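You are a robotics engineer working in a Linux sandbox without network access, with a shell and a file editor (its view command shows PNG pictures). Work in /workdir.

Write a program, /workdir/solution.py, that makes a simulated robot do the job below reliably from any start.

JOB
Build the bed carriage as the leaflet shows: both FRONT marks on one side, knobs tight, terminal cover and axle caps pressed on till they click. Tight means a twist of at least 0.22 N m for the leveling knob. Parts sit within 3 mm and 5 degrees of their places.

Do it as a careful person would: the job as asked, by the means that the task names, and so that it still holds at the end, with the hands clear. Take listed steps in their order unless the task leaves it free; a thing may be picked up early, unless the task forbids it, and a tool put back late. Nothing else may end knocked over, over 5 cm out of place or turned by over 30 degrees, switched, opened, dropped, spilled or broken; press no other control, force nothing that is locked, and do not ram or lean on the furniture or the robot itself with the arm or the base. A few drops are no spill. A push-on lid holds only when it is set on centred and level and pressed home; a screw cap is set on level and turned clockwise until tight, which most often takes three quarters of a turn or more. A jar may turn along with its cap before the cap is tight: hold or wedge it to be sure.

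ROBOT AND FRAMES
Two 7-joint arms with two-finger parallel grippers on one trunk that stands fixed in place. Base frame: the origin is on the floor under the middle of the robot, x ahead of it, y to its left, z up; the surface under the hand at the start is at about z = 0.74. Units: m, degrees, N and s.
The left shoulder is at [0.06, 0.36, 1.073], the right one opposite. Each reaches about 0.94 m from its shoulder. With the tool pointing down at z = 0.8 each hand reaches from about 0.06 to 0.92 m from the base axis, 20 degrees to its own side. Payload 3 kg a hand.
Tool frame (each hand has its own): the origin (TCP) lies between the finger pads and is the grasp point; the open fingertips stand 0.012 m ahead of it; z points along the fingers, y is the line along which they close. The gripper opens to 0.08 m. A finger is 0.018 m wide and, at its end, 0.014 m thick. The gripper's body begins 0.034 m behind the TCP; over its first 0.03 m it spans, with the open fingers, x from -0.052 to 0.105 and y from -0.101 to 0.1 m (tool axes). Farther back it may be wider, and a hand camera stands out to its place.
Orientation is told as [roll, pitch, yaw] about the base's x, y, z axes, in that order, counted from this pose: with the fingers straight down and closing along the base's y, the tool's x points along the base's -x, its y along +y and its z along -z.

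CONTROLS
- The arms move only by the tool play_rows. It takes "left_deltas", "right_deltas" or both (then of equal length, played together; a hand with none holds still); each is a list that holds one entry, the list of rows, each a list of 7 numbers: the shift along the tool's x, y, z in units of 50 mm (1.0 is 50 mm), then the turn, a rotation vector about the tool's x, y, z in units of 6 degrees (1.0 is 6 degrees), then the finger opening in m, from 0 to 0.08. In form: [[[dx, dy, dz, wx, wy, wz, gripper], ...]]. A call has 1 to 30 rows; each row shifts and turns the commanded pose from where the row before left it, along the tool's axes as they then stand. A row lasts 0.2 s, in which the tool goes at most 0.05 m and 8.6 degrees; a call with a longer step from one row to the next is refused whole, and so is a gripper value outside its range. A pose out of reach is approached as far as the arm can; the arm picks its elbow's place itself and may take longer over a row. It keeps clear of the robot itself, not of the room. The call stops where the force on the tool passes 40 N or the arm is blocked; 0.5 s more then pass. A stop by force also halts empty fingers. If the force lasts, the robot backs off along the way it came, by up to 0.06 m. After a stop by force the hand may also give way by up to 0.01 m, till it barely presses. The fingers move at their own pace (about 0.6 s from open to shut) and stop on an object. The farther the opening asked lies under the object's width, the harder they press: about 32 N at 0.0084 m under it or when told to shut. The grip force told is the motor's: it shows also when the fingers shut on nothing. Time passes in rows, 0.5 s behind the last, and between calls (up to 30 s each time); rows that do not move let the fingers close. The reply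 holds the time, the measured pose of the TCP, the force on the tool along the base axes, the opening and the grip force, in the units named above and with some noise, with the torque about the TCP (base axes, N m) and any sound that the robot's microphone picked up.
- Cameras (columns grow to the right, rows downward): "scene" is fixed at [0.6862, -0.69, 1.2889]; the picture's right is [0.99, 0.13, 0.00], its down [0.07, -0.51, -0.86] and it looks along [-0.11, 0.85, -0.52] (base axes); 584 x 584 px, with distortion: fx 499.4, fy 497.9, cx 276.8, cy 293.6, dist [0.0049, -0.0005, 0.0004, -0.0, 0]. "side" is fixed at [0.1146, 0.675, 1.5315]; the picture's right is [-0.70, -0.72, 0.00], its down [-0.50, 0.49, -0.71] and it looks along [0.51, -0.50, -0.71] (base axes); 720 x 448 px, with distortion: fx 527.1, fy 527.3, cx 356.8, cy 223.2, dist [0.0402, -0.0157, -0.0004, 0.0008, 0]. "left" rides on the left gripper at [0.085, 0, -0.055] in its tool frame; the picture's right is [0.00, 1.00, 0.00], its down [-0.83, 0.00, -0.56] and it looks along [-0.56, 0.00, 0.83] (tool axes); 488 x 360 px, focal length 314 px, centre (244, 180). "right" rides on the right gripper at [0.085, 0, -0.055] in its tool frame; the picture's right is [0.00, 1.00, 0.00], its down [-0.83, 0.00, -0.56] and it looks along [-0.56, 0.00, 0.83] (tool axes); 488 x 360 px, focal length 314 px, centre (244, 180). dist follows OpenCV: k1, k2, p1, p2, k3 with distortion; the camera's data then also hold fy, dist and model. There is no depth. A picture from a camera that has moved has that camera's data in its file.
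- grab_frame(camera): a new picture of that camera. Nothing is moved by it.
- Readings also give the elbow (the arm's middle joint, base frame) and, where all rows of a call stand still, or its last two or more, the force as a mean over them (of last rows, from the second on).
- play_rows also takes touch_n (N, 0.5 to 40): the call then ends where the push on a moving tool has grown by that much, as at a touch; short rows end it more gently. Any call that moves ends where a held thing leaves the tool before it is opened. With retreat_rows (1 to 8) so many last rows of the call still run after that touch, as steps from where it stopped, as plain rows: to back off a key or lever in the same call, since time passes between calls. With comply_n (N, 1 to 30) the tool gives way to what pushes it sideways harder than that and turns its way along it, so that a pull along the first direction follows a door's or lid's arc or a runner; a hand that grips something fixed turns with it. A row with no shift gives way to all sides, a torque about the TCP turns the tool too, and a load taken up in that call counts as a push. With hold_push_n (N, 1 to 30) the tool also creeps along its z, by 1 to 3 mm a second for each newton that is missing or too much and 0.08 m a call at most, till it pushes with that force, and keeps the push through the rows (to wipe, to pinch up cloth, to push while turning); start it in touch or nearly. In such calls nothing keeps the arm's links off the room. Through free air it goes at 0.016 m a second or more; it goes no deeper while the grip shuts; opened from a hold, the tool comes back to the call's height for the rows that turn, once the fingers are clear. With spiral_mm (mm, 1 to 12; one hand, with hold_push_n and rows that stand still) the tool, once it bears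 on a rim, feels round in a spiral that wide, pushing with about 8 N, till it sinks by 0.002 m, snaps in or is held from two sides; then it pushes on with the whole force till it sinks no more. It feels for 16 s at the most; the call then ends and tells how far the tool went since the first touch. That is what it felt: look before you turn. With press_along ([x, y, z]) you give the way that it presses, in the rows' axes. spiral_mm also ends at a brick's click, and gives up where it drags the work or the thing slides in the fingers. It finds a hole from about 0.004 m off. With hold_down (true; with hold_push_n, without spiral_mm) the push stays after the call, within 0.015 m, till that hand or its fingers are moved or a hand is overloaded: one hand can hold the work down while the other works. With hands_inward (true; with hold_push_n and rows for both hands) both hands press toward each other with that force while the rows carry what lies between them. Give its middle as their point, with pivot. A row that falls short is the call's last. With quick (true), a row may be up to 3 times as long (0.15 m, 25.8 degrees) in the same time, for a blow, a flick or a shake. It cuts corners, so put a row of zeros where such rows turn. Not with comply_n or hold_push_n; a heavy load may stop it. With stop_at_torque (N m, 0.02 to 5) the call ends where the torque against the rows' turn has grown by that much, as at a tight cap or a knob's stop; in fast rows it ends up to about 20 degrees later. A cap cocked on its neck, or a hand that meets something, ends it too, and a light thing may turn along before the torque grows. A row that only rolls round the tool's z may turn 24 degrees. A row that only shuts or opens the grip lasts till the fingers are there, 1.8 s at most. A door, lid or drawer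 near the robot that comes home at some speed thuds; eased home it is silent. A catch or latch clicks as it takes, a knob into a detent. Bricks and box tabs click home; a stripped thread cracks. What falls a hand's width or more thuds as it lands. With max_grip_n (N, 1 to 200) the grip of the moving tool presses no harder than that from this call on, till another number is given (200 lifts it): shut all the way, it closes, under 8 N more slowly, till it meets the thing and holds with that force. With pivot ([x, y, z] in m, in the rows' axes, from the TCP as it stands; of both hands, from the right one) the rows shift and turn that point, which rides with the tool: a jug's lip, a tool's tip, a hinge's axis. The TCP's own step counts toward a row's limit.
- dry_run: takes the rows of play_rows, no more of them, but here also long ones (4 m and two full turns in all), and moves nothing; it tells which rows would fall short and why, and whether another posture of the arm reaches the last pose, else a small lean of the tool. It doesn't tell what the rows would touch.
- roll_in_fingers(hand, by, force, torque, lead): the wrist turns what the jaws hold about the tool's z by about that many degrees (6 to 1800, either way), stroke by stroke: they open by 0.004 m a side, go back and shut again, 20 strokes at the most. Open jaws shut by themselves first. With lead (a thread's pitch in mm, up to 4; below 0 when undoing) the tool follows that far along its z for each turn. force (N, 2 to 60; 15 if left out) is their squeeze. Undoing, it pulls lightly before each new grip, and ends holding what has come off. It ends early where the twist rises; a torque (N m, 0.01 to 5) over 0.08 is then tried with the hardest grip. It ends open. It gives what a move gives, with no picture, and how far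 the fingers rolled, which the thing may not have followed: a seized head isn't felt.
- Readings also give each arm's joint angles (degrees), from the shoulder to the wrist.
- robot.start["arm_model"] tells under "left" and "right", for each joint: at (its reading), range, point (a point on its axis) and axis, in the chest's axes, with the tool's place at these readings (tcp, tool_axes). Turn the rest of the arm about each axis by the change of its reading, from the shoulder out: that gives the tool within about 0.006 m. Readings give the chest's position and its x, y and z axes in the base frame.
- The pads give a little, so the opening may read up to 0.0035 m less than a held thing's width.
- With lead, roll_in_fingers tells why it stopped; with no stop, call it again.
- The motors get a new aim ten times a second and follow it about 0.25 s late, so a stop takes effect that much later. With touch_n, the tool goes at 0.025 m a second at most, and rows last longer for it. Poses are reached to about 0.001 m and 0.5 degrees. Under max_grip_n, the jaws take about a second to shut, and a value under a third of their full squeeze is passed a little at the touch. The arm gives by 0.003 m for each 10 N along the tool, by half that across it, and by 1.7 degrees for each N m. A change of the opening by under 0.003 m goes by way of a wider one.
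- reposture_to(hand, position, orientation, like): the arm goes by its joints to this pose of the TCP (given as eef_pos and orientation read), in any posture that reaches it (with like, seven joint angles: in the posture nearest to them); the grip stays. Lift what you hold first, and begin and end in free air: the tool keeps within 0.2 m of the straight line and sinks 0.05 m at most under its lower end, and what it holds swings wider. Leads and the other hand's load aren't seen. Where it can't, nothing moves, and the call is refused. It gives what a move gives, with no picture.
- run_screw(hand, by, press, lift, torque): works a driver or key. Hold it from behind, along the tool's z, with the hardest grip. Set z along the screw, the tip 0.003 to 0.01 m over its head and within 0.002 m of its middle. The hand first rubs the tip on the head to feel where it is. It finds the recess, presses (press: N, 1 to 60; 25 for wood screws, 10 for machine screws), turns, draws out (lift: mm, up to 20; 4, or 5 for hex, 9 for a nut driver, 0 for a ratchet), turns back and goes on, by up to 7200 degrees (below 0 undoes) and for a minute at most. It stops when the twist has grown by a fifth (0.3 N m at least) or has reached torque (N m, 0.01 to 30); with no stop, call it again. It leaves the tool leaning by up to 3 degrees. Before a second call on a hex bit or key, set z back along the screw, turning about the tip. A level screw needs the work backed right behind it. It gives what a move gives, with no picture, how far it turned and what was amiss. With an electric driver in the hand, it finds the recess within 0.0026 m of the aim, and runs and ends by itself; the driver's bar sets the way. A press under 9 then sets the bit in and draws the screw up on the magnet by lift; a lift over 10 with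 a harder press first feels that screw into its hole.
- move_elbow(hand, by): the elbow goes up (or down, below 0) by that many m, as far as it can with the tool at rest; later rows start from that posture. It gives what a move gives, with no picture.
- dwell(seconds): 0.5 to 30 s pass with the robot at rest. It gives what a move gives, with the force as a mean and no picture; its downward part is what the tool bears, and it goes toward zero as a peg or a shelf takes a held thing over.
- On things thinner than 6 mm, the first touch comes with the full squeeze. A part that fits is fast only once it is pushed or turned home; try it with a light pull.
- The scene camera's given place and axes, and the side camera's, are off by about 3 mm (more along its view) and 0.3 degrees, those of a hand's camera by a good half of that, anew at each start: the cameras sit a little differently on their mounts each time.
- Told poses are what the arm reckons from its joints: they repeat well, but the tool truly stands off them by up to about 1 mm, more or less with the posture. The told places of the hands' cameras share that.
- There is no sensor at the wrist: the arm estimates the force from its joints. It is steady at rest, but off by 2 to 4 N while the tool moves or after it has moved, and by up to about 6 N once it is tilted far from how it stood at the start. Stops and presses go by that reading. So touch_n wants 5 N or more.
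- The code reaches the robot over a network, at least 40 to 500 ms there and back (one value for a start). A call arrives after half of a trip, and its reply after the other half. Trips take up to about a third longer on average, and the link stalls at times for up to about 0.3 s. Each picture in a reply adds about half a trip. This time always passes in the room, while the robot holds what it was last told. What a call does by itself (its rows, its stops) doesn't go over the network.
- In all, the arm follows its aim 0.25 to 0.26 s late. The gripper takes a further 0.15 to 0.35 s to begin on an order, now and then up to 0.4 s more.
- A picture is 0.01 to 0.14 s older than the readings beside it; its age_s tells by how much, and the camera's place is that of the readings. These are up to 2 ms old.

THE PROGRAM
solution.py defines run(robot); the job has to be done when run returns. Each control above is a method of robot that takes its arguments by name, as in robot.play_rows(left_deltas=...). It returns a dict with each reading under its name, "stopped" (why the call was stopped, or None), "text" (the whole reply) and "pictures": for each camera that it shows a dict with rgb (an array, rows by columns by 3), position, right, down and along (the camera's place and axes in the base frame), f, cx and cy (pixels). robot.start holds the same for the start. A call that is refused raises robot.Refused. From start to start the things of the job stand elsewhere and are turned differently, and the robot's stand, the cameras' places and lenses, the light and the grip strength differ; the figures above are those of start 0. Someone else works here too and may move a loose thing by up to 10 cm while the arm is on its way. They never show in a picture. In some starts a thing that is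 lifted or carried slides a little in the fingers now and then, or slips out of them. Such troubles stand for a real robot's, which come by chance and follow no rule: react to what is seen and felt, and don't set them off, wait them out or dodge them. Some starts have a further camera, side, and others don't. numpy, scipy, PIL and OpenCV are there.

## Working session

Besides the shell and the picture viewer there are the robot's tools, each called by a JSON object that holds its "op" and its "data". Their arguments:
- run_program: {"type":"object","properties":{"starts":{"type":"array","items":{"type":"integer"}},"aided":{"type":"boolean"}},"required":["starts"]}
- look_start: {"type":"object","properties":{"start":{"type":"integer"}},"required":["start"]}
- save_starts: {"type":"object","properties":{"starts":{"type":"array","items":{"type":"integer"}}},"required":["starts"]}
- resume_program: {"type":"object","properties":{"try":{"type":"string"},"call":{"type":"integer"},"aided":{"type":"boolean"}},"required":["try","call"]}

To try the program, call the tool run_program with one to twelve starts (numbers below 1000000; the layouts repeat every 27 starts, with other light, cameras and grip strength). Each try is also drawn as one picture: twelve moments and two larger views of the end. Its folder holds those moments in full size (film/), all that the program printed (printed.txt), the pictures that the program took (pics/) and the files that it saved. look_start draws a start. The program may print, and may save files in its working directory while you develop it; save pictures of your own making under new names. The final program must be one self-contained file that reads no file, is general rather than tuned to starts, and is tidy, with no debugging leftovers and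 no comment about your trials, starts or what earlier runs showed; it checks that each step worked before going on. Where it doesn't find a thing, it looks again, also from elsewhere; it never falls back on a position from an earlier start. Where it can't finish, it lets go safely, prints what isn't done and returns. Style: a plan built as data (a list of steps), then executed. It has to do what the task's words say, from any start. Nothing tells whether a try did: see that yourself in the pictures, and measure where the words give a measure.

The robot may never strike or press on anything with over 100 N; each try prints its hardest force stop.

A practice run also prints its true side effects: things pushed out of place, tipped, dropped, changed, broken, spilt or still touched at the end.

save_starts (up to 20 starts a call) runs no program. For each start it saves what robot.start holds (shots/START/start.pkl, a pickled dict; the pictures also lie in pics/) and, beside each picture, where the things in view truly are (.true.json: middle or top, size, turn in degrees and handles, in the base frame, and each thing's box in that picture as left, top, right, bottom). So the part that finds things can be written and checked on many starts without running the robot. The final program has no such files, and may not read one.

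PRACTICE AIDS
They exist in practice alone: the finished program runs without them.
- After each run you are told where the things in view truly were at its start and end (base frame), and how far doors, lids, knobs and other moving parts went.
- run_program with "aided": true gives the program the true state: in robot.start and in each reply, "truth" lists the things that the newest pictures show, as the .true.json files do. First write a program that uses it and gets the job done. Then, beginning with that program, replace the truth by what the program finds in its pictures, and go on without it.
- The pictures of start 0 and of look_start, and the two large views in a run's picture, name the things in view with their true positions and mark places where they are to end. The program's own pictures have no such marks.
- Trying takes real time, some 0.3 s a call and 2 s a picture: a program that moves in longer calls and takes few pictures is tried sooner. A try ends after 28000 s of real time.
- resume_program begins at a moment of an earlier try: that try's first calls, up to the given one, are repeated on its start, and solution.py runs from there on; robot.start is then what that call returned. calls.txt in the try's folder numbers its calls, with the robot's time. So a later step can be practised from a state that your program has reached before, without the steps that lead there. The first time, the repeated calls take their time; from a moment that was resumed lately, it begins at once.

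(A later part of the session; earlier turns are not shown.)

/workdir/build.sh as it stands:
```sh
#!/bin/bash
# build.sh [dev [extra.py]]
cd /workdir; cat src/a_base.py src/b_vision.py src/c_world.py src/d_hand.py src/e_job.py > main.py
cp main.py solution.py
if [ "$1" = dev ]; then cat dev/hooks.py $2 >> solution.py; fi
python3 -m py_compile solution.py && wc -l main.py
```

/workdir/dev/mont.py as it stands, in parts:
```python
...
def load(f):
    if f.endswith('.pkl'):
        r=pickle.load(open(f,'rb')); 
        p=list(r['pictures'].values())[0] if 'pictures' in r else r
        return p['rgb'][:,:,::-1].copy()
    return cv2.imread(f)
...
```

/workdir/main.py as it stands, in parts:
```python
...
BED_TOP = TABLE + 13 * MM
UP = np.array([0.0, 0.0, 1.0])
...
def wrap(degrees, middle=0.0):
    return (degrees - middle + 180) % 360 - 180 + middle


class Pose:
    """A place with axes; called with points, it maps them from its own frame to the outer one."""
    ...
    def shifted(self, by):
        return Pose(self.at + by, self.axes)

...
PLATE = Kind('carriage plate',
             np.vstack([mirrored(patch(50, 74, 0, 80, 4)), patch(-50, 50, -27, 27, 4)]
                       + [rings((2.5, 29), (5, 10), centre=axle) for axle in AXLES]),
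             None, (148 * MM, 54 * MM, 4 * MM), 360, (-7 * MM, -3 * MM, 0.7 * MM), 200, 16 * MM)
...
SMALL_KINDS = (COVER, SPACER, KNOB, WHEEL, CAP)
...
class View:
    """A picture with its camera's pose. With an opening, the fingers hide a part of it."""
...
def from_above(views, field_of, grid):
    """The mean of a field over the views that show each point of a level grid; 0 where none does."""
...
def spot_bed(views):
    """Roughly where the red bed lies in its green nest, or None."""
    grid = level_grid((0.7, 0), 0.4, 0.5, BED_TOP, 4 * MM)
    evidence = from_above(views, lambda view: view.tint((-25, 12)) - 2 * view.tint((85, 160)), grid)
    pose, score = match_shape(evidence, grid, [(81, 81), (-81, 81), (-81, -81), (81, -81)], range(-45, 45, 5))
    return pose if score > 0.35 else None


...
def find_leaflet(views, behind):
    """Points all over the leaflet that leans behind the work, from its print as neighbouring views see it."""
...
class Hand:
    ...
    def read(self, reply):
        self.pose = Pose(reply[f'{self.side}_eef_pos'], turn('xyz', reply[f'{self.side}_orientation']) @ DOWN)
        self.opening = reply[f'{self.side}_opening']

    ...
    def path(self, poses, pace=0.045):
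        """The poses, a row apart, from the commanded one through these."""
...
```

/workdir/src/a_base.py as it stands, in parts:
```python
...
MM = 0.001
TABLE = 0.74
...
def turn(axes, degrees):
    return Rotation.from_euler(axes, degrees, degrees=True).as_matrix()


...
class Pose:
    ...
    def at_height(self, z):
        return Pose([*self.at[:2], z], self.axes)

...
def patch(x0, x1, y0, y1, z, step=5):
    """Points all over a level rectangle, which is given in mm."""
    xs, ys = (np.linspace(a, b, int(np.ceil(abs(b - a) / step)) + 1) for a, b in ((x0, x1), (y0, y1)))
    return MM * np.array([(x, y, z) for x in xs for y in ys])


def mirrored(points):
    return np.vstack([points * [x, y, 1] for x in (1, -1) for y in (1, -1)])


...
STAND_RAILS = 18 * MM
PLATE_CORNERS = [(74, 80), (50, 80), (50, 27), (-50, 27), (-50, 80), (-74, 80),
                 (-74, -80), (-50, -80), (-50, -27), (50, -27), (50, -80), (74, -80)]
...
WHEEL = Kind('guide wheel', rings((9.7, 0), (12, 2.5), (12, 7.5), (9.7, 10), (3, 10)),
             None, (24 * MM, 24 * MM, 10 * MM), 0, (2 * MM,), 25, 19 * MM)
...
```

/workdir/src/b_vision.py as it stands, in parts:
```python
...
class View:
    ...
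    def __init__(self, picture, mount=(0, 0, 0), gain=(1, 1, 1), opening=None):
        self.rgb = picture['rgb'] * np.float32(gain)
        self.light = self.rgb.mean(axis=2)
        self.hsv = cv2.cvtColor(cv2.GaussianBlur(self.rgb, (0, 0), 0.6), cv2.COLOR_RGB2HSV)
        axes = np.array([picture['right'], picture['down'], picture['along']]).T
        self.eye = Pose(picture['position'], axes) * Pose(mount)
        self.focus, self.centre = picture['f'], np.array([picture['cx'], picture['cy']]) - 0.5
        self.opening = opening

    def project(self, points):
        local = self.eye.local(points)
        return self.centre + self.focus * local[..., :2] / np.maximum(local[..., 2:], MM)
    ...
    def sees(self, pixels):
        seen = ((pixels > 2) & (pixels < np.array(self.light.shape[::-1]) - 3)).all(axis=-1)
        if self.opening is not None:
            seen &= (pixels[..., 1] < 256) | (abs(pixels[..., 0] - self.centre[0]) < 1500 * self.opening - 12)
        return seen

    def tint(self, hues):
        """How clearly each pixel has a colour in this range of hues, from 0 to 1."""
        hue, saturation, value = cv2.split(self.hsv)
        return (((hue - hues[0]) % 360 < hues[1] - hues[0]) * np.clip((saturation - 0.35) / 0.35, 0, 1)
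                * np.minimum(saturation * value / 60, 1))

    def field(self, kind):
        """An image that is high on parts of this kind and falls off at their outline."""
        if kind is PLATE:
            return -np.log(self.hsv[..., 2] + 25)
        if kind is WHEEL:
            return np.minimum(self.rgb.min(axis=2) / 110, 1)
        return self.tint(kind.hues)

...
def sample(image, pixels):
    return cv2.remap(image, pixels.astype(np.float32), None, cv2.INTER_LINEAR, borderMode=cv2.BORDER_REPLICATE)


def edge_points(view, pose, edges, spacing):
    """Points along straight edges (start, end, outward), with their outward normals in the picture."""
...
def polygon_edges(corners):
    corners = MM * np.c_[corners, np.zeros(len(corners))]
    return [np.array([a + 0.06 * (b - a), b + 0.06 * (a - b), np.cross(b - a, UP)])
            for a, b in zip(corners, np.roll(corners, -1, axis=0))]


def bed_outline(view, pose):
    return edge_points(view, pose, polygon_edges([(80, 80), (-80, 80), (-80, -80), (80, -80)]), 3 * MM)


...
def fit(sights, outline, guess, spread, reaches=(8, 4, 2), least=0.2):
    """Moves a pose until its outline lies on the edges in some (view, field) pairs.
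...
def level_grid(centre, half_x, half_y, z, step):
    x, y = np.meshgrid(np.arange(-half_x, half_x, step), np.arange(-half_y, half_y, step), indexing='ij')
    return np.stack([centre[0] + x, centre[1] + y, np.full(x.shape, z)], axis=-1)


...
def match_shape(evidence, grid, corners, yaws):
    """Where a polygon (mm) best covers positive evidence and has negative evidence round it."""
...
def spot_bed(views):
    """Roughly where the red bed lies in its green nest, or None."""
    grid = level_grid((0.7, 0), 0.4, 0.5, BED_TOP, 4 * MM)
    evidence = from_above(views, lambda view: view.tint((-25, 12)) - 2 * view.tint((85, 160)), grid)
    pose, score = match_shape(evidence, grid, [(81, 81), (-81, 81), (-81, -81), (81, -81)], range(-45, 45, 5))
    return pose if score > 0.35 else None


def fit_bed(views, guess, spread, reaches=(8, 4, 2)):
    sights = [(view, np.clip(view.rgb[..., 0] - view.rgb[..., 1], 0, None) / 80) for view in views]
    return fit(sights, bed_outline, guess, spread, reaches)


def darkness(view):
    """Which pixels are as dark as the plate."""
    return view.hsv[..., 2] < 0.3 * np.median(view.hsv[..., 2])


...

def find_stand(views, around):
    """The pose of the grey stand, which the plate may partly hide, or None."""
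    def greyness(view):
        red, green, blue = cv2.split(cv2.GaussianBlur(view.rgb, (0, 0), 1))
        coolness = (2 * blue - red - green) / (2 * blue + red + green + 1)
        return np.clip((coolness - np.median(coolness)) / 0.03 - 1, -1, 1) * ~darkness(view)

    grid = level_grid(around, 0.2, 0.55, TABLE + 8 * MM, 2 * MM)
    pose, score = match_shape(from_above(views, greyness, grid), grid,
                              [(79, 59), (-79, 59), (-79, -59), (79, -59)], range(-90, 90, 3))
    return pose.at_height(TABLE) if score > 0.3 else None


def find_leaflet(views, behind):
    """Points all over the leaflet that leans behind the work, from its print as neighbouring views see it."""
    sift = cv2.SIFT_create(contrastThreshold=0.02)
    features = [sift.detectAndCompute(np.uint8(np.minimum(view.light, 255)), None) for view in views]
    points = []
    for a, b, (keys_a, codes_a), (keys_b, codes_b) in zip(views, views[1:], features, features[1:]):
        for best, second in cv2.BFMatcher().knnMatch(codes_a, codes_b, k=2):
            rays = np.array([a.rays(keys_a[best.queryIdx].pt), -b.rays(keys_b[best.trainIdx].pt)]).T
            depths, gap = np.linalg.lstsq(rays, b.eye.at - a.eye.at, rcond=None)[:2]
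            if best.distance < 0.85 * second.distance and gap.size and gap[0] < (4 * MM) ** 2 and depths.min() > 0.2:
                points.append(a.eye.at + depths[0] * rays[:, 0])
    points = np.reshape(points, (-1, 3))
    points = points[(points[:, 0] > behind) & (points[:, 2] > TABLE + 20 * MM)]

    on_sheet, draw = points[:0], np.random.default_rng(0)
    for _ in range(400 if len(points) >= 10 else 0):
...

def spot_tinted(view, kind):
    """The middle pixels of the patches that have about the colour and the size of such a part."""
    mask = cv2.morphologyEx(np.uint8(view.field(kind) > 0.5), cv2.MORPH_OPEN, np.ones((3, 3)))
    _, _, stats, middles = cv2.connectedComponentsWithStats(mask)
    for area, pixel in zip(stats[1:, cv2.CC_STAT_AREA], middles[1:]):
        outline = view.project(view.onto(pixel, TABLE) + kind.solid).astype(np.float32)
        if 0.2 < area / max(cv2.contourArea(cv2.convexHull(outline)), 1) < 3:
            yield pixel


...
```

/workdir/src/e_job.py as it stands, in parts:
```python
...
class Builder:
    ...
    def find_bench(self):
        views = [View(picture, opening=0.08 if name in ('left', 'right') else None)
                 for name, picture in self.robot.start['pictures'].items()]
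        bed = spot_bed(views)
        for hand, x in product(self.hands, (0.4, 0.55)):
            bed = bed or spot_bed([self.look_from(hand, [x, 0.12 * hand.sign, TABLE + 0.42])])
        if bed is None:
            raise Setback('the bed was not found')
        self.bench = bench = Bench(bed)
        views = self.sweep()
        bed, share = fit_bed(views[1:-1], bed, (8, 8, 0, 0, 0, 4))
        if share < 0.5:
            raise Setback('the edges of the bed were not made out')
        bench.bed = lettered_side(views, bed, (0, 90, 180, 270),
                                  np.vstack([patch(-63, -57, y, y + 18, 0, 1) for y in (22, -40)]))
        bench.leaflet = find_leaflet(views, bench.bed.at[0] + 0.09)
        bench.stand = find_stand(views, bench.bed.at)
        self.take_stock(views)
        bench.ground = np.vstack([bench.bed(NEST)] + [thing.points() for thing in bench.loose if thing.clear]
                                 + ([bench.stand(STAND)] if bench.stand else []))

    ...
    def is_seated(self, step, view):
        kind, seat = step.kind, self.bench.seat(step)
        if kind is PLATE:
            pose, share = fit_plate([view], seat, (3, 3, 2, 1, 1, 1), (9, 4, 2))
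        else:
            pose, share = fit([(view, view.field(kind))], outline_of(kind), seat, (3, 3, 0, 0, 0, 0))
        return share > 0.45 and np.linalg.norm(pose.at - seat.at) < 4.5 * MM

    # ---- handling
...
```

```bash
cd /workdir && cat dev/mont.py dev/util.py && cat > tmp/sv.py <<'E'
import sys,pickle,numpy as np,cv2
out,cols,scale=sys.argv[1],int(sys.argv[2]),float(sys.argv[3])
ims=[]
for f in sys.argv[4:]:
    r,n=f.split(':')
    d=pickle.load(open(f'/workdir/runs/{r}/v{int(n):03d}.pkl','rb'))
    p=list(d['pictures'].values())[0]
    im=cv2.resize(np.ascontiguousarray(p['rgb'][...,::-1]),None,fx=scale,fy=scale,interpolation=cv2.INTER_CUBIC)
    cv2.putText(im,f,(4,14),0,0.5,(0,255,255),1);ims.append(im)
while len(ims)%cols: ims.append(ims[0]*0)
cv2.imwrite(out,np.vstack([np.hstack(ims[i:i+cols]) for i in range(0,len(ims),cols)]))
E
python3 tmp/sv.py tmp/a.png 3 1 011_start0:3 011_start0:5 011_start0:28 011_start0:22 011_start2:106 011_start2:146 011_start1:218 011_start2:125 011_start2:176
```

```text
import sys,cv2,numpy as np,pickle
def load(f):
    if f.endswith('.pkl'):
        r=pickle.load(open(f,'rb')); 
        p=list(r['pictures'].values())[0] if 'pictures' in r else r
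        return p['rgb'][:,:,::-1].copy()
    return cv2.imread(f)
out,cols,scale,rot=sys.argv[1],int(sys.argv[2]),float(sys.argv[3]),int(sys.argv[4])
ims=[]
for f in sys.argv[5:]:
    im=load(f)
    if rot: im=im[::-1,::-1]
    im=cv2.resize(im,None,fx=scale,fy=scale,interpolation=cv2.INTER_CUBIC if scale>1 else cv2.INTER_AREA)
    cv2.putText(im,f.split('/')[-1][:-4],(4,14),0,0.45,(0,255,255),1)
    ims.append(im)
h=max(i.shape[0] for i in ims);w=max(i.shape[1] for i in ims)
ims=[cv2.copyMakeBorder(i,0,h-i.shape[0],0,w-i.shape[1],0) for i in ims]
while len(ims)%cols: ims.append(np.zeros_like(ims[0]))
cv2.imwrite(out,np.vstack([np.hstack(ims[i:i+cols]) for i in range(0,len(ims),cols)]))
import pickle,numpy as np,cv2
def pic(f):
    r=pickle.load(open(f,'rb')); return list(r['pictures'].values())[0] if 'pictures' in r else r
def proj(p,P):
    d=np.asarray(P)-p['position']; z=d@p['along']
    return np.stack([p['cx']+p['f']*(d@p['right'])/z,p['cy']+p['f']*(d@p['down'])/z],-1)
def ray(p,u,v): return p['along']+(u-p['cx'])/p['f']*p['right']+(v-p['cy'])/p['f']*p['down']
def onz(p,u,v,z):
    r=ray(p,u,v); return p['position']+r*(z-p['position'][2])/r[2]
def tri(obs):
    A=np.zeros((3,3));b=np.zeros(3)
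    for p,u,v in obs:
        r=ray(p,u,v);r/=np.linalg.norm(r);M=np.eye(3)-np.outer(r,r);A+=M;b+=M@p['position']
    X=np.linalg.solve(A,b); return X,[ (proj(p,X)-[u,v]).round(1) for p,u,v in obs]
```

View /workdir/tmp/a.png

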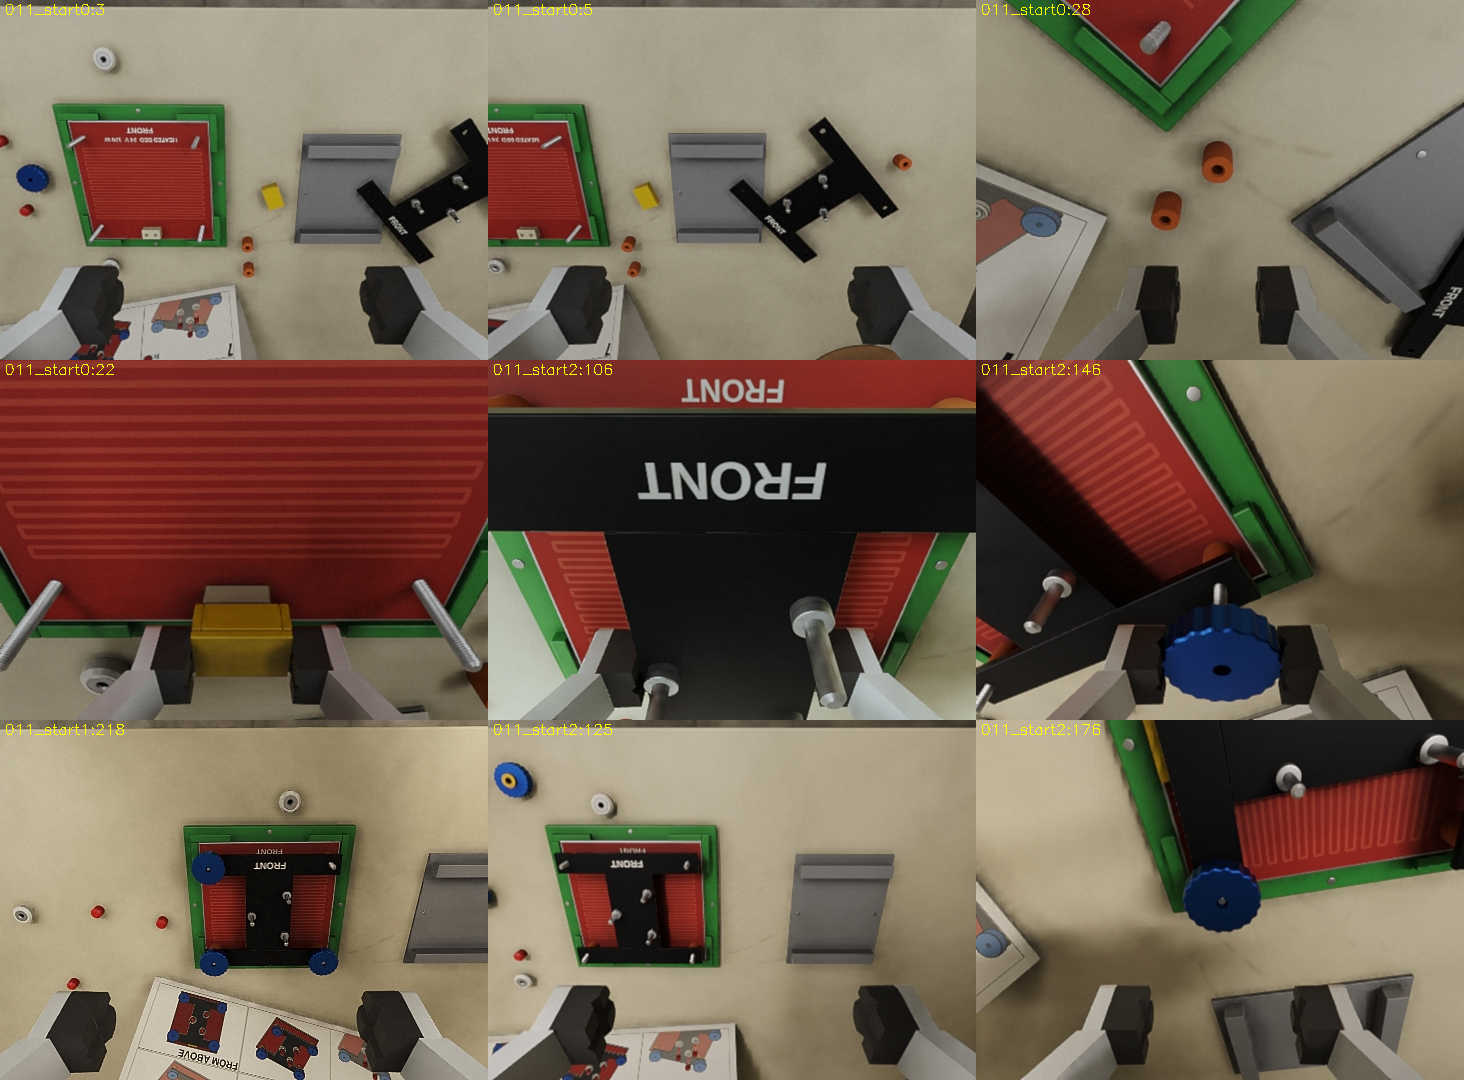

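```bash
cd /workdir
cat > tmp/ld.py <<'E'
import sys,pickle,glob,numpy as np,cv2
sys.path.insert(0,'/workdir')
import main as M
from main import *
np.set_printoptions(precision=1,suppress=True,linewidth=200)
def load(r,n):
    d=pickle.load(open(f'/workdir/runs/{r}/v{int(n):03d}.pkl','rb'))
    v=View(list(d['pictures'].values())[0],d['mount'],d['gain'],d['opening']); d['tool']=Pose(*d['pose']); d['side']=list(d['pictures'])[0]
    return v,d
def calls(r): return sorted(int(f.split('/v')[-1][:-4]) for f in glob.glob(f'/workdir/runs/{r}/v*.pkl'))
KINDS={k.name:k for k in SMALL_KINDS+(PLATE,)}
BEDX={}
E
cat > tmp/t3.py <<'E'
from ld import *
for r in ('011_start0','011_start1','011_start2'):
    vs=sorted([load(r,n)[0] for n in calls(r)[:6]],key=lambda v:-v.eye.at[1])
    bed=spot_bed(vs)
    L=find_leaflet(vs,bed.at[0]+.09)
    # plane
    A=np.c_[np.ones(len(L)),L[:,1:]];s=np.linalg.lstsq(A,L[:,0],rcond=None)[0]
    n=np.array([1,-s[1],-s[2]]);n/=np.linalg.norm(n)
    a=np.cross(UP,n);a/=np.linalg.norm(a);b=np.cross(n,a)
    F=L[L[:,2]<.745];o=F.mean(0)+(.003,0,0)
    print(r,'slope',np.degrees(np.arcsin(b[2])),'yaw',np.degrees(np.arctan2(n[1],n[0])))
    u,w=np.meshgrid(np.arange(-.26,.26,.001),np.arange(.16,-.03,-.001))
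    G=o+u[...,None]*a+w[...,None]*b
    im=np.stack([from_above(vs,lambda v:v.rgb[...,c],G) for c in (2,1,0)],-1)
    cv2.imwrite(f'/workdir/tmp/l{r[-1]}.png',im[:,::-1])
E
cd tmp && python3 t3.py && cd .. && python3 dev/mont.py tmp/a.png 1 2 0 tmp/l0.png tmp/l1.png tmp/l2.png; python3 -c "
import pickle
d=pickle.load(open('/workdir/runs/011_start1/v229.pkl','rb'))
print(d['truth'][:3])
s=pickle.load(open('/workdir/shots/0/start.pkl','rb'))
print([ (j['at'],j['range']) for j in s['arm_model']['left']['joints']] if 'joints' in s['arm_model']['left'] else s['arm_model']['left'])"
```

```text
011_start0 slope 56.389946782995715 yaw 17.517381680958966
011_start1 slope 62.54147531389489 yaw -18.156980814236956
011_start2 slope 57.77877832464523 yaw 2.6781109939695367
[{'name': 'silicone spacer', 'centre': [0.672, -0.158, 0.762], 'size': [0.016, 0.016, 0.018], 'yaw': -84.0, 'tilt': 0, 'foot_top_z': [0.753, 0.771]}, {'name': 'silicone spacer', 'centre': [0.548, -0.159, 0.762], 'size': [0.016, 0.016, 0.018], 'yaw': -113.0, 'tilt': 0, 'foot_top_z': [0.753, 0.771]}, {'name': 'silicone spacer', 'centre': [0.672, -0.022, 0.762], 'size': [0.016, 0.016, 0.018], 'yaw': -86.0, 'tilt': 0, 'foot_top_z': [0.753, 0.771]}]
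{'at': [14.82, -7.12, 4.65, 132.17, 0.73, 54.98, 18.94], 'range': [[-164.0, 164.0], [-99.0, 99.0], [-164.0, 164.0], [6.0, 174.0], [-164.0, 164.0], [-33.0, 179.0], [-209.0, 119.0]], 'point': [[0.06, 0.36, 0.0], [0.06, 0.36, 0.0], [0.0222, 0.37, 0.3136], [0.0993, 0.3427, 0.3238], [0.4409, 0.2238, 0.1706], [0.4409, 0.2238, 0.1706], [0.524, 0.1951, 0.0635]], 'axis': [[0.0, 0.0, -1.0], [0.2559, 0.9667, 0.0], [0.1197, -0.0317, -0.9923], [0.3327, 0.943, 0.01], [-0.7736, 0.2669, 0.5747], [0.3259, 0.9454, -0.0003], [0.0012, 0.0, 1.0]], 'slides': [False, False, False, False, False, False, False], 'tcp': [0.5238, 0.1951, -0.0365], 'tool_axes': [[-1.0, 0.0014, 0.0012], [0.0014, 1.0, 0.0], [-0.0012, 0.0, -1.0]]}[ WARN:0@0.952] global loadsave.cpp:1063 imwrite_ Unsupported depth image for selected encoder is fallbacked to CV_8U.
```

View /workdir/tmp/a.png

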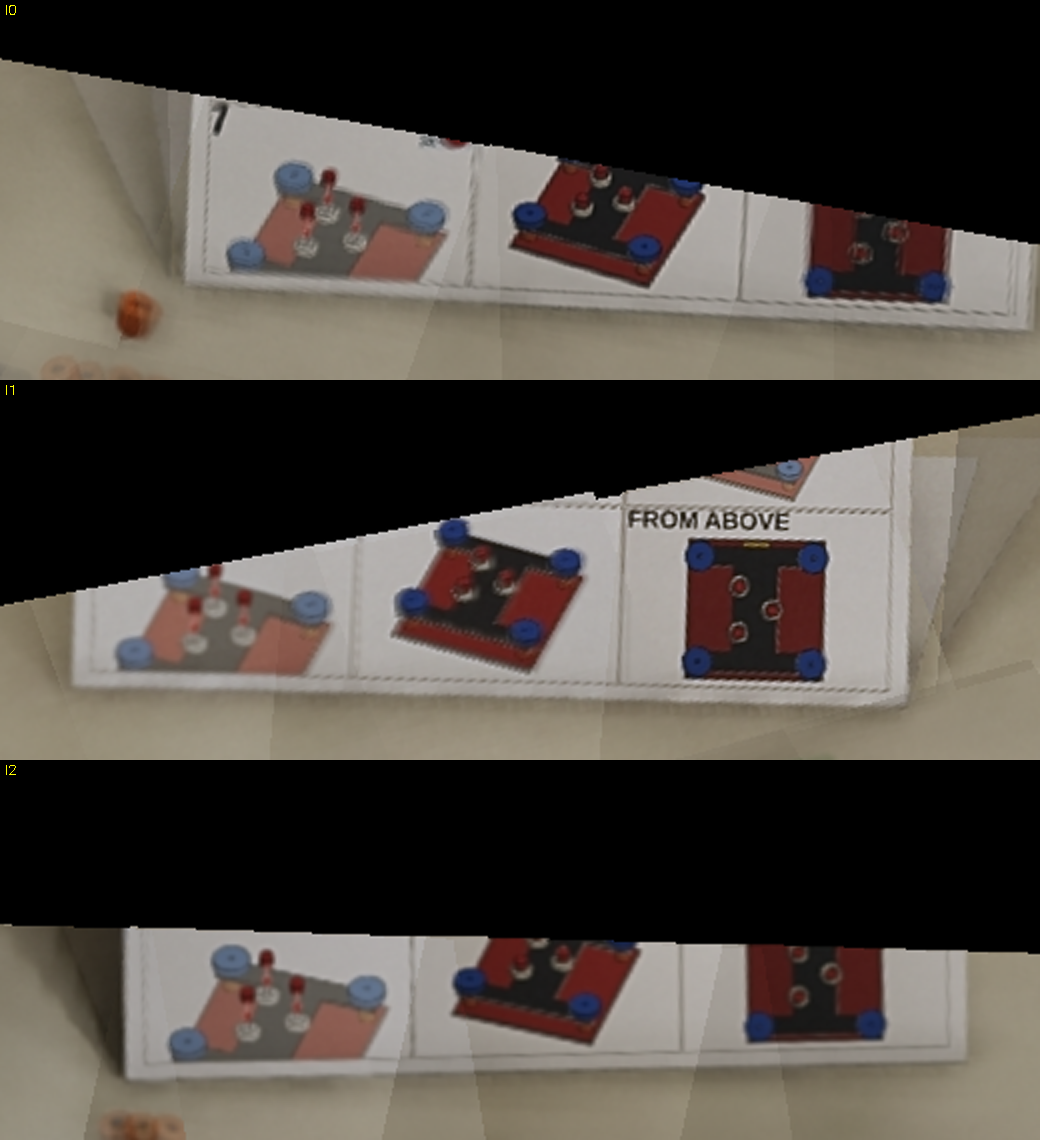

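```bash
cd /workdir && python3 - <<'E'
import re
p='src/b_vision.py'; s=open(p).read()
a=s.index('def find_stand('); b=s.index('def spot_tinted(')
s=s[:a]+'''def greyness(view):
    """From -1 where a pixel is as warm in colour as the table to 1 where it is white or grey; 0 on the plate."""
    red, green, blue = cv2.split(cv2.GaussianBlur(view.rgb, (0, 0), 1))
    coolness = (2 * blue - red - green) / (2 * blue + red + green + 1)
    return np.clip((coolness - np.median(coolness)) / 0.03 - 1, -1, 1) * ~darkness(view)


def find_stand(views, around):
    """The pose of the grey stand, which the plate may partly hide, or None."""
    grid = level_grid(around - (0.04, 0, 0), 0.15, 0.55, TABLE + 8 * MM, 2 * MM)
    pose, score = match_shape(from_above(views, greyness, grid), grid, rectangle(79, 59), range(-90, 90, 3))
    return pose.at_height(TABLE) if score > 0.3 else None


def find_leaflet(views, around):
    """The pose of the leaflet that leans behind the work, or None."""
    grid = level_grid(around + (0.22, 0, 0), 0.13, 0.55, TABLE, 3 * MM)
    strip, score = match_shape(from_above(views, greyness, grid), grid, rectangle(15, 210), range(-30, 31, 2))
    edges = MM * np.array([[(0, -205, 0), (0, 205, 0), (0, 0, -1)]]
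                          + [[(3, y, 5), (34, y, 50), (0, y, 0)] for y in (210, -210)])
    pose, share = fit([(view, greyness(view)) for view in views], lambda v, p: edge_points(v, p, edges, 4 * MM),
                      strip * Pose([-15 * MM, 0, 0]), (10, 20, 0, 0, 0, 3), (20, 10, 4, 2), 0.4)
    return pose if score > 0.1 and share > 0.3 else None


'''+s[b:]
s=s.replace("polygon_edges([(80, 80), (-80, 80), (-80, -80), (80, -80)])","polygon_edges(rectangle(81, 81))")
s=s.replace("[(81, 81), (-81, 81), (-81, -81), (81, -81)]","rectangle(81, 81)")
s=s.replace('''        self.opening = opening

    def project''','''        self.opening = opening
        self.fields = {}

    def project''')
s=s.replace('''        if kind is PLATE:
            return -np.log(self.hsv[..., 2] + 25)
        if kind is WHEEL:
            return np.minimum(self.rgb.min(axis=2) / 110, 1)
        return self.tint(kind.hues)
''','''        if kind not in self.fields:
            self.fields[kind] = (-np.log(self.hsv[..., 2] + 25) if kind is PLATE else self.tint(kind.hues) if kind.hues
                                 else np.minimum(self.rgb.min(axis=2) / 110, 1))
        return self.fields[kind]

    def filling(self, kind, pose):
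        """How fully a small part's colour fills its outline at this pose, and how fully a border round it."""
        pixels = self.project(pose(kind.solid))
        corner, size = pixels.min(axis=0) - 6, np.int32(np.minimum(np.ptp(pixels, axis=0), 300)) + 13
        inside = np.zeros(size[::-1], np.float32)
        cv2.fillConvexPoly(inside, cv2.convexHull(np.int32(np.round(16 * (pixels - corner)))), 1, shift=4)
        window = corner + np.mgrid[:size[0], :size[1]].T
        seen, colour = self.sees(window), sample(self.field(kind), window) > 0.5
        return tuple((area * seen * colour).sum() / max((area * seen).sum(), 1)
                     for area in (inside, cv2.dilate(inside, None, iterations=5) - inside))
''')
open(p,'w').write(s)
p='src/a_base.py'; s=open(p).read()
s=s.replace('''def mirrored(points):''','''def rectangle(x, y):
    return [(x, y), (-x, y), (-x, -y), (x, -y)]


def mirrored(points):''')
s=s.replace('''PLATE_CORNERS =''','''LEAFLET = patch(0, 297, -210, 210, 0, 10) @ turn('y', -56).T    # from the middle of its foot
PLATE_CORNERS =''')
open(p,'w').write(s)
p='src/e_job.py'; s=open(p).read()
s=s.replace('''        bench.leaflet = find_leaflet(views, bench.bed.at[0] + 0.09)
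''','''        leaflet = find_leaflet(views, bench.bed.at)
        bench.leaflet = leaflet(LEAFLET) if leaflet else bench.leaflet
''')
open(p,'w').write(s)
E
./build.sh dev; cat > tmp/t3.py <<'E'
from ld import *
import time
def show(tag,vs):
    bed=spot_bed(vs); t=time.time()
    L=find_leaflet(vs,bed.at); S=find_stand(vs,bed.at)
    b,sh=fit_bed(vs[1:-1],bed,(8,8,0,0,0,4))
    print(tag,b.at*1e3,round(sh,2),L and ((L.at-b.at)*1e3,round(np.degrees(np.arctan2(L.axes[1,0],L.axes[0,0])),1)),S and (S.at-b.at)*1e3,round(time.time()-t,1))
    v=vs[len(vs)//2]; im=np.uint8(np.clip(v.rgb[...,::-1],0,255)).copy()
    if L:
        for p in v.project(L(LEAFLET)): cv2.circle(im,(int(p[0]),int(p[1])),1,(0,255,255),-1)
    cv2.imwrite(f'/workdir/tmp/l_{tag}.png',im)
for r in ('011_start0','011_start1','011_start2'):
    show(r,sorted([load(r,n)[0] for n in calls(r)[:6]],key=lambda v:-v.eye.at[1]))
for s in (3,7,12,16,20,1):
    vs=[]
    for f in sorted(glob.glob(f'/workdir/runs/010_start{s}/survey_*.pkl')):
        r=pickle.load(open(f,'rb')); vs.append(View(list(r['pictures'].values())[0],opening=.08))
    show(f'010_{s}',sorted(vs,key=lambda v:-v.eye.at[1]))
E
cd tmp && rm -f l_*; python3 t3.py && cd .. && python3 dev/mont.py tmp/a.png 3 0.8 0 tmp/l_*.png
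```

```text
1099 main.py
011_start0 [658.6 111.6 753. ] 0.88 (array([221.3, -95.4, -13. ]), np.float64(13.0)) [ 11.4 252.4 -13. ] 0.7
011_start1 [609.6 -90.9 753. ] 0.93 (array([188.9,  39.5, -13. ]), np.float64(-20.1)) [ 12.4 252.9 -13. ] 0.7
011_start2 [659.8  10.1 753. ] 0.91 (array([226. , -86.9, -13. ]), np.float64(4.5)) [ 10.2 253.9 -13. ] 0.7
010_3 [761.6 -92.8 753. ] 0.68 (array([205.9,   0.1, -13. ]), np.float64(-1.1)) [ 12.4 254.8 -13. ] 0.6
010_7 [609.1 -41.7 753. ] 0.81 (array([208.3,  -0.7, -13. ]), np.float64(0.6)) [ 12.9 253.7 -13. ] 0.6
010_12 [810.    8.8 753. ] 0.94 (array([167.5, -25.9, -13. ]), np.float64(-11.5)) [  8.  251.2 -13. ] 0.6
010_16 [761.8  11.5 753. ] 0.64 (array([247.3, -28.5, -13. ]), np.float64(11.1)) [ 10.2 254.5 -13. ] 0.6
010_20 [760.7   9.5 753. ] 0.69 (array([180.1,  49.1, -13. ]), np.float64(15.3)) [ 11.3 254.5 -13. ] 0.6
010_1 [610.4 -91.9 753. ] 0.95 (array([188.9,  36.2, -13. ]), np.float64(-19.9)) [ 11.6 253.9 -13. ] 0.6
```

View /workdir/tmp/a.png

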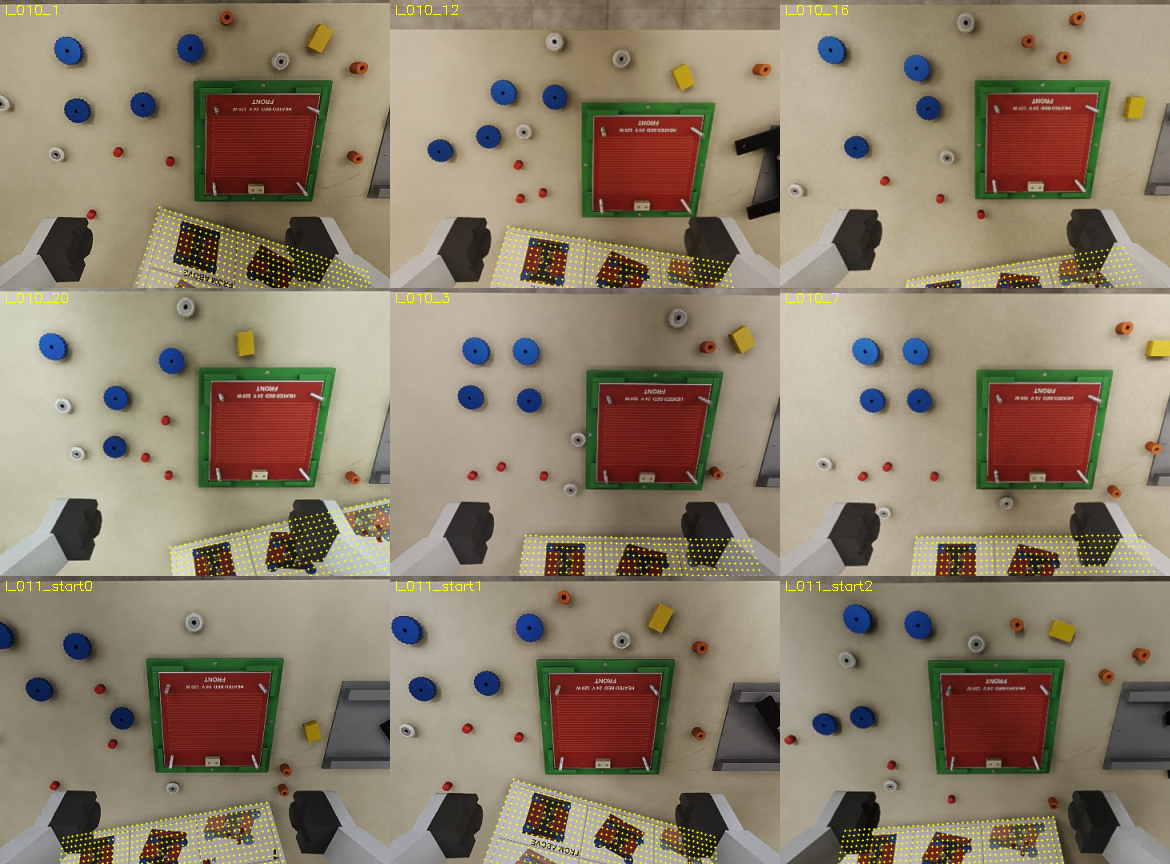

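```bash
cd /workdir && cat > tmp/t4.py <<'E'
from ld import *
BED={'011_start0':(.66,.11),'011_start1':(.61,-.09),'011_start2':(.66,.01)}
for r in BED:
    bed=Pose([*BED[r],BED_TOP]); g=bed.shifted((.001,-.001,0))
    for n in calls(r):
        v,d=load(r,n)
        if not d['load']: continue
        kind=KINDS[d['load'][0]]; part=d['tool']*Pose(*d['load'][1:])
        op=v.opening; v.opening=0
        p,sh=fit_bed([v],g,(2,2,.5,0,0,.2),(9,4,2)); v.opening=None
        T=[t for t in d['truth'] if t['name']==kind.name]; c=part([0,0,.0145 if kind is PLATE else kind.size[2]/2])
        t=min(T,key=lambda t:np.linalg.norm(t['centre']-c))
        sc='' if kind is PLATE else np.array([np.subtract(*v.filling(kind,part.shifted(-s*MM*UP))) for s in (-2,0,2,4,6,8,10)])*100
        print(r[-1],n,d['side'][0],kind.name[-6:],'bed',(p.at-bed.at)*1e3,round(sh,2),'true-exp',(t['centre']-c)*1e3,t['tilt'],sc)
E
cd tmp; python3 t4.py; cd ..; python3 dev/mont.py tmp/a.png 1 2 0 tmp/l_011_start0.png
```

```text
0 22 l  cover bed [1.  0.5 0.6] 0.92 true-exp [ 1.2  0.8 -5.3] 1 [40.3 47.2 58.  84.3 70.1 52.5 44.4]
0 33 l spacer bed [-0.9  0.9 -0. ] 0.75 true-exp [0.2 0.1 0.9] 0 [71.6 80.  59.3 52.2 49.  45.1 40.4]
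0 45 l spacer bed [-0.2  1.  -0.1] 0.82 true-exp [0.1 0.6 0.7] 0 [77.  73.  54.1 49.1 44.8 41.7 37. ]
0 93 l spacer bed [-0.7  0.5 -0. ] 0.91 true-exp [-0.1  0.2  1. ] 0 [72.4 81.7 58.2 52.5 48.1 45.9 40.6]
1 21 r  cover bed [ 1.  -0.7 -0.1] 0.71 true-exp [0.5 0.2 0.1] 0 [54.2 78.6 74.2 52.2 42.9 32.8 24.8]
1 33 r spacer bed [-0.4 -0.6 -0. ] 0.81 true-exp [ 0.2  0.4 -0.3] 0 [33.9 53.4 63.6 56.4 60.  60.6 51.3]
1 45 r spacer bed [-0.4 -0.3 -0. ] 0.8 true-exp [0.3 0.6 0.4] 0 [54.6 74.5 61.1 50.7 53.3 48.5 42.1]
1 57 r spacer bed [-0.7 -0.8 -0. ] 1.0 true-exp [0.4 0.1 0.1] 0 [45.3 67.6 57.6 60.4 58.5 50.8 43.3]
1 69 l spacer bed [ 0.2 -1.8 -0. ] 1.0 true-exp [-0.5  1.2  0.1] 0 [66.9 78.4 58.6 52.6 49.6 46.9 41.4]
1 81 l  plate bed [ 0.4 -0.4  0.4] 0.51 true-exp [0.3 0.4 0.2] 0 
1 94 r g knob bed [ 1.  -0.6  0. ] 0.45 true-exp [0.9 0.6 0.4] 2 [71.5 81.6 46.1 32.4 25.7 19.7 15.9]
1 126 r g knob bed [ 1.  -0.6  0. ] 0.53 true-exp [ 1.3  0.9 -0.3] 0 [71.1 80.7 45.8 33.9 28.5 23.5 21.9]
1 165 l g knob bed [ 0.4 -1.  -0. ] 0.77 true-exp [0.5 0.3 0.2] 1 [74.8 82.7 46.1 35.7 30.  24.3 24.4]
2 21 r  cover bed [ 1.  -0.3 -0.3] 0.96 true-exp [-0.9 -0.5 -0.9] 0 [53.  78.2 82.2 58.2 48.7 39.5 29.4]
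2 34 l spacer bed [ 0.1  0.8 -0. ] 0.73 true-exp [ 0.1  0.5 -0. ] 0 [55.5 75.5 59.  50.5 52.3 46.9 42.1]
2 45 l spacer bed [ 0.4  0.7 -0. ] 0.79 true-exp [ 0.5 -0.1  0.4] 0 [54.3 69.2 52.5 51.3 50.9 42.6 39.3]
2 49 l spacer bed [ 1. -1.  0.] 0.0 true-exp [ 0.   0.1 -0.3] 0 [53.3 68.7 51.1 48.  48.8 41.1 37.7]
2 61 l spacer bed [ 0.2  0.9 -0. ] 0.94 true-exp [ 0.7 -0.1  0.3] 0 [49.  49.3 42.3 46.3 47.6 37.  32.5]
2 73 l spacer bed [0.4 0.1 0.1] 1.0 true-exp [0.2 0.5 0.3] 0 [38.9 56.6 57.6 65.3 57.6 45.  39. ]
2 106 r  plate bed [ 1.  -0.3 -0.3] 0.58 true-exp [ 0.3 -0.1 -0.4] 1 
2 110 r  plate bed [-0.  -0.1 -0.1] 0.79 true-exp [-1.8  0.5 -3.4] 1 
2 146 l g knob bed [ 1.   0.4 -0. ] 0.6 true-exp [ 1.1 -0.9  0.4] 1 [73.4 84.9 51.4 36.6 30.5 25.  22. ]
2 201 l g knob bed [ 1.   0.6 -0.2] 0.43 true-exp [ 1.2 -0.  -0.3] 1 [53.8 56.6 29.2 17.9 16.8 22.  30. ]
2 205 l g knob bed [ 1.   0.5 -0. ] 0.44 true-exp [ 0.2 -1.1  2.3] 0 [65.7 33.5 12.1 11.  24.6 28.5 28. ]
2 209 l g knob bed [ 1.   0.3 -0. ] 0.48 true-exp [-3.9  1.4  2.2] 0 [55.9 58.5 21.2 15.3 20.5 30.8 27.4]
2 239 l g knob bed [ 1.   0.5 -0. ] 0.57 true-exp [ 0.7 -0.7  0.4] 1 [61.8 62.4 30.1 13.4 10.7 11.3 18.2]
2 243 l g knob bed [ 1.   0.4 -0. ] 0.64 true-exp [ 1.  -0.4  1. ] 1 [69.2 49.9 24.4 17.2 15.7 16.  18.7]
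2 247 l g knob bed [ 1.   0.2 -0. ] 0.7 true-exp [-1.4  0.4  1.6] 0 [66.1 74.4 44.9 28.9 22.7 19.3 20.7]
```

View /workdir/tmp/a.png

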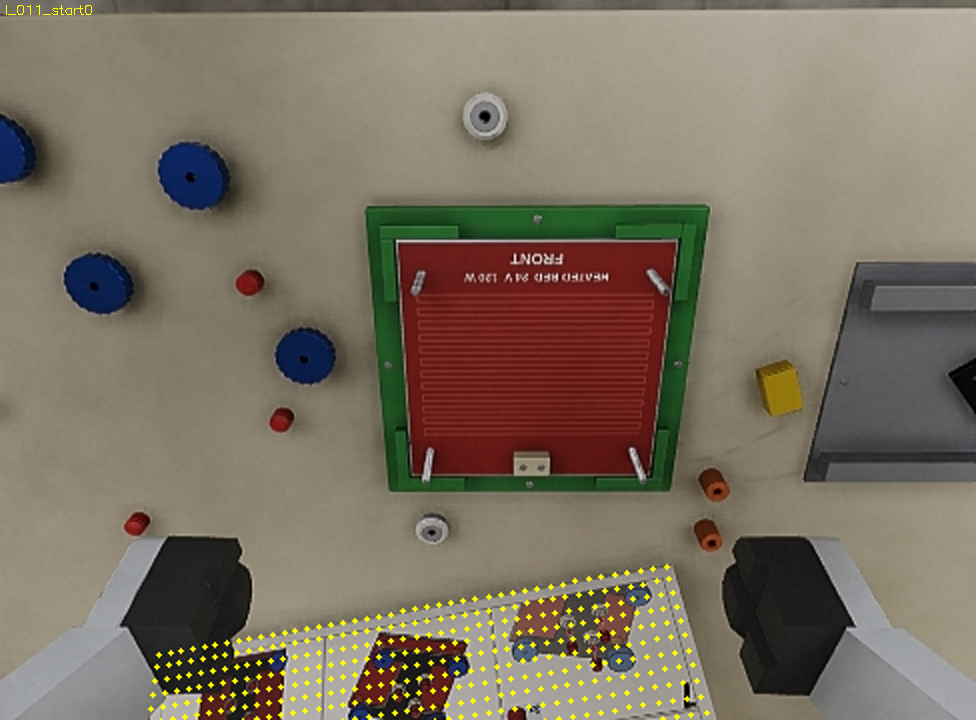

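```bash
cd /workdir && cat > tmp/t5.py <<'E'
from ld import *
ims=[]
for a in sys.argv[1:]:
    r,n=a.split(':'); v,d=load(r,n); kind=KINDS[d['load'][0]]; part=d['tool']*Pose(*d['load'][1:])
    im=np.uint8(np.clip(v.rgb[...,::-1],0,255)).copy(); f=cv2.cvtColor(np.uint8(255*v.field(kind)),cv2.COLOR_GRAY2BGR)
    hue=cv2.applyColorMap(np.uint8(np.clip((wrap(v.hsv[...,0])+10)*5,0,255)),cv2.COLORMAP_JET)
    h=cv2.convexHull(v.project(part(kind.solid)).astype(np.float32))
    col=[]
    for x in (im,f,hue):
        x=cv2.resize(x[220:350,184:304],None,fx=1.5,fy=1.5)
        cv2.polylines(x,[np.int32((h-(184,220)+.5)*1.5)],True,(0,255,0),1); col.append(x)
    ims.append(np.vstack(col))
cv2.imwrite('/workdir/tmp/a.png',np.hstack(ims))
E
cd tmp; python3 t5.py 011_start0:33 011_start1:33 011_start1:57 011_start2:34 011_start2:61 011_start2:73 011_start2:201
```

```text
(no output)
```

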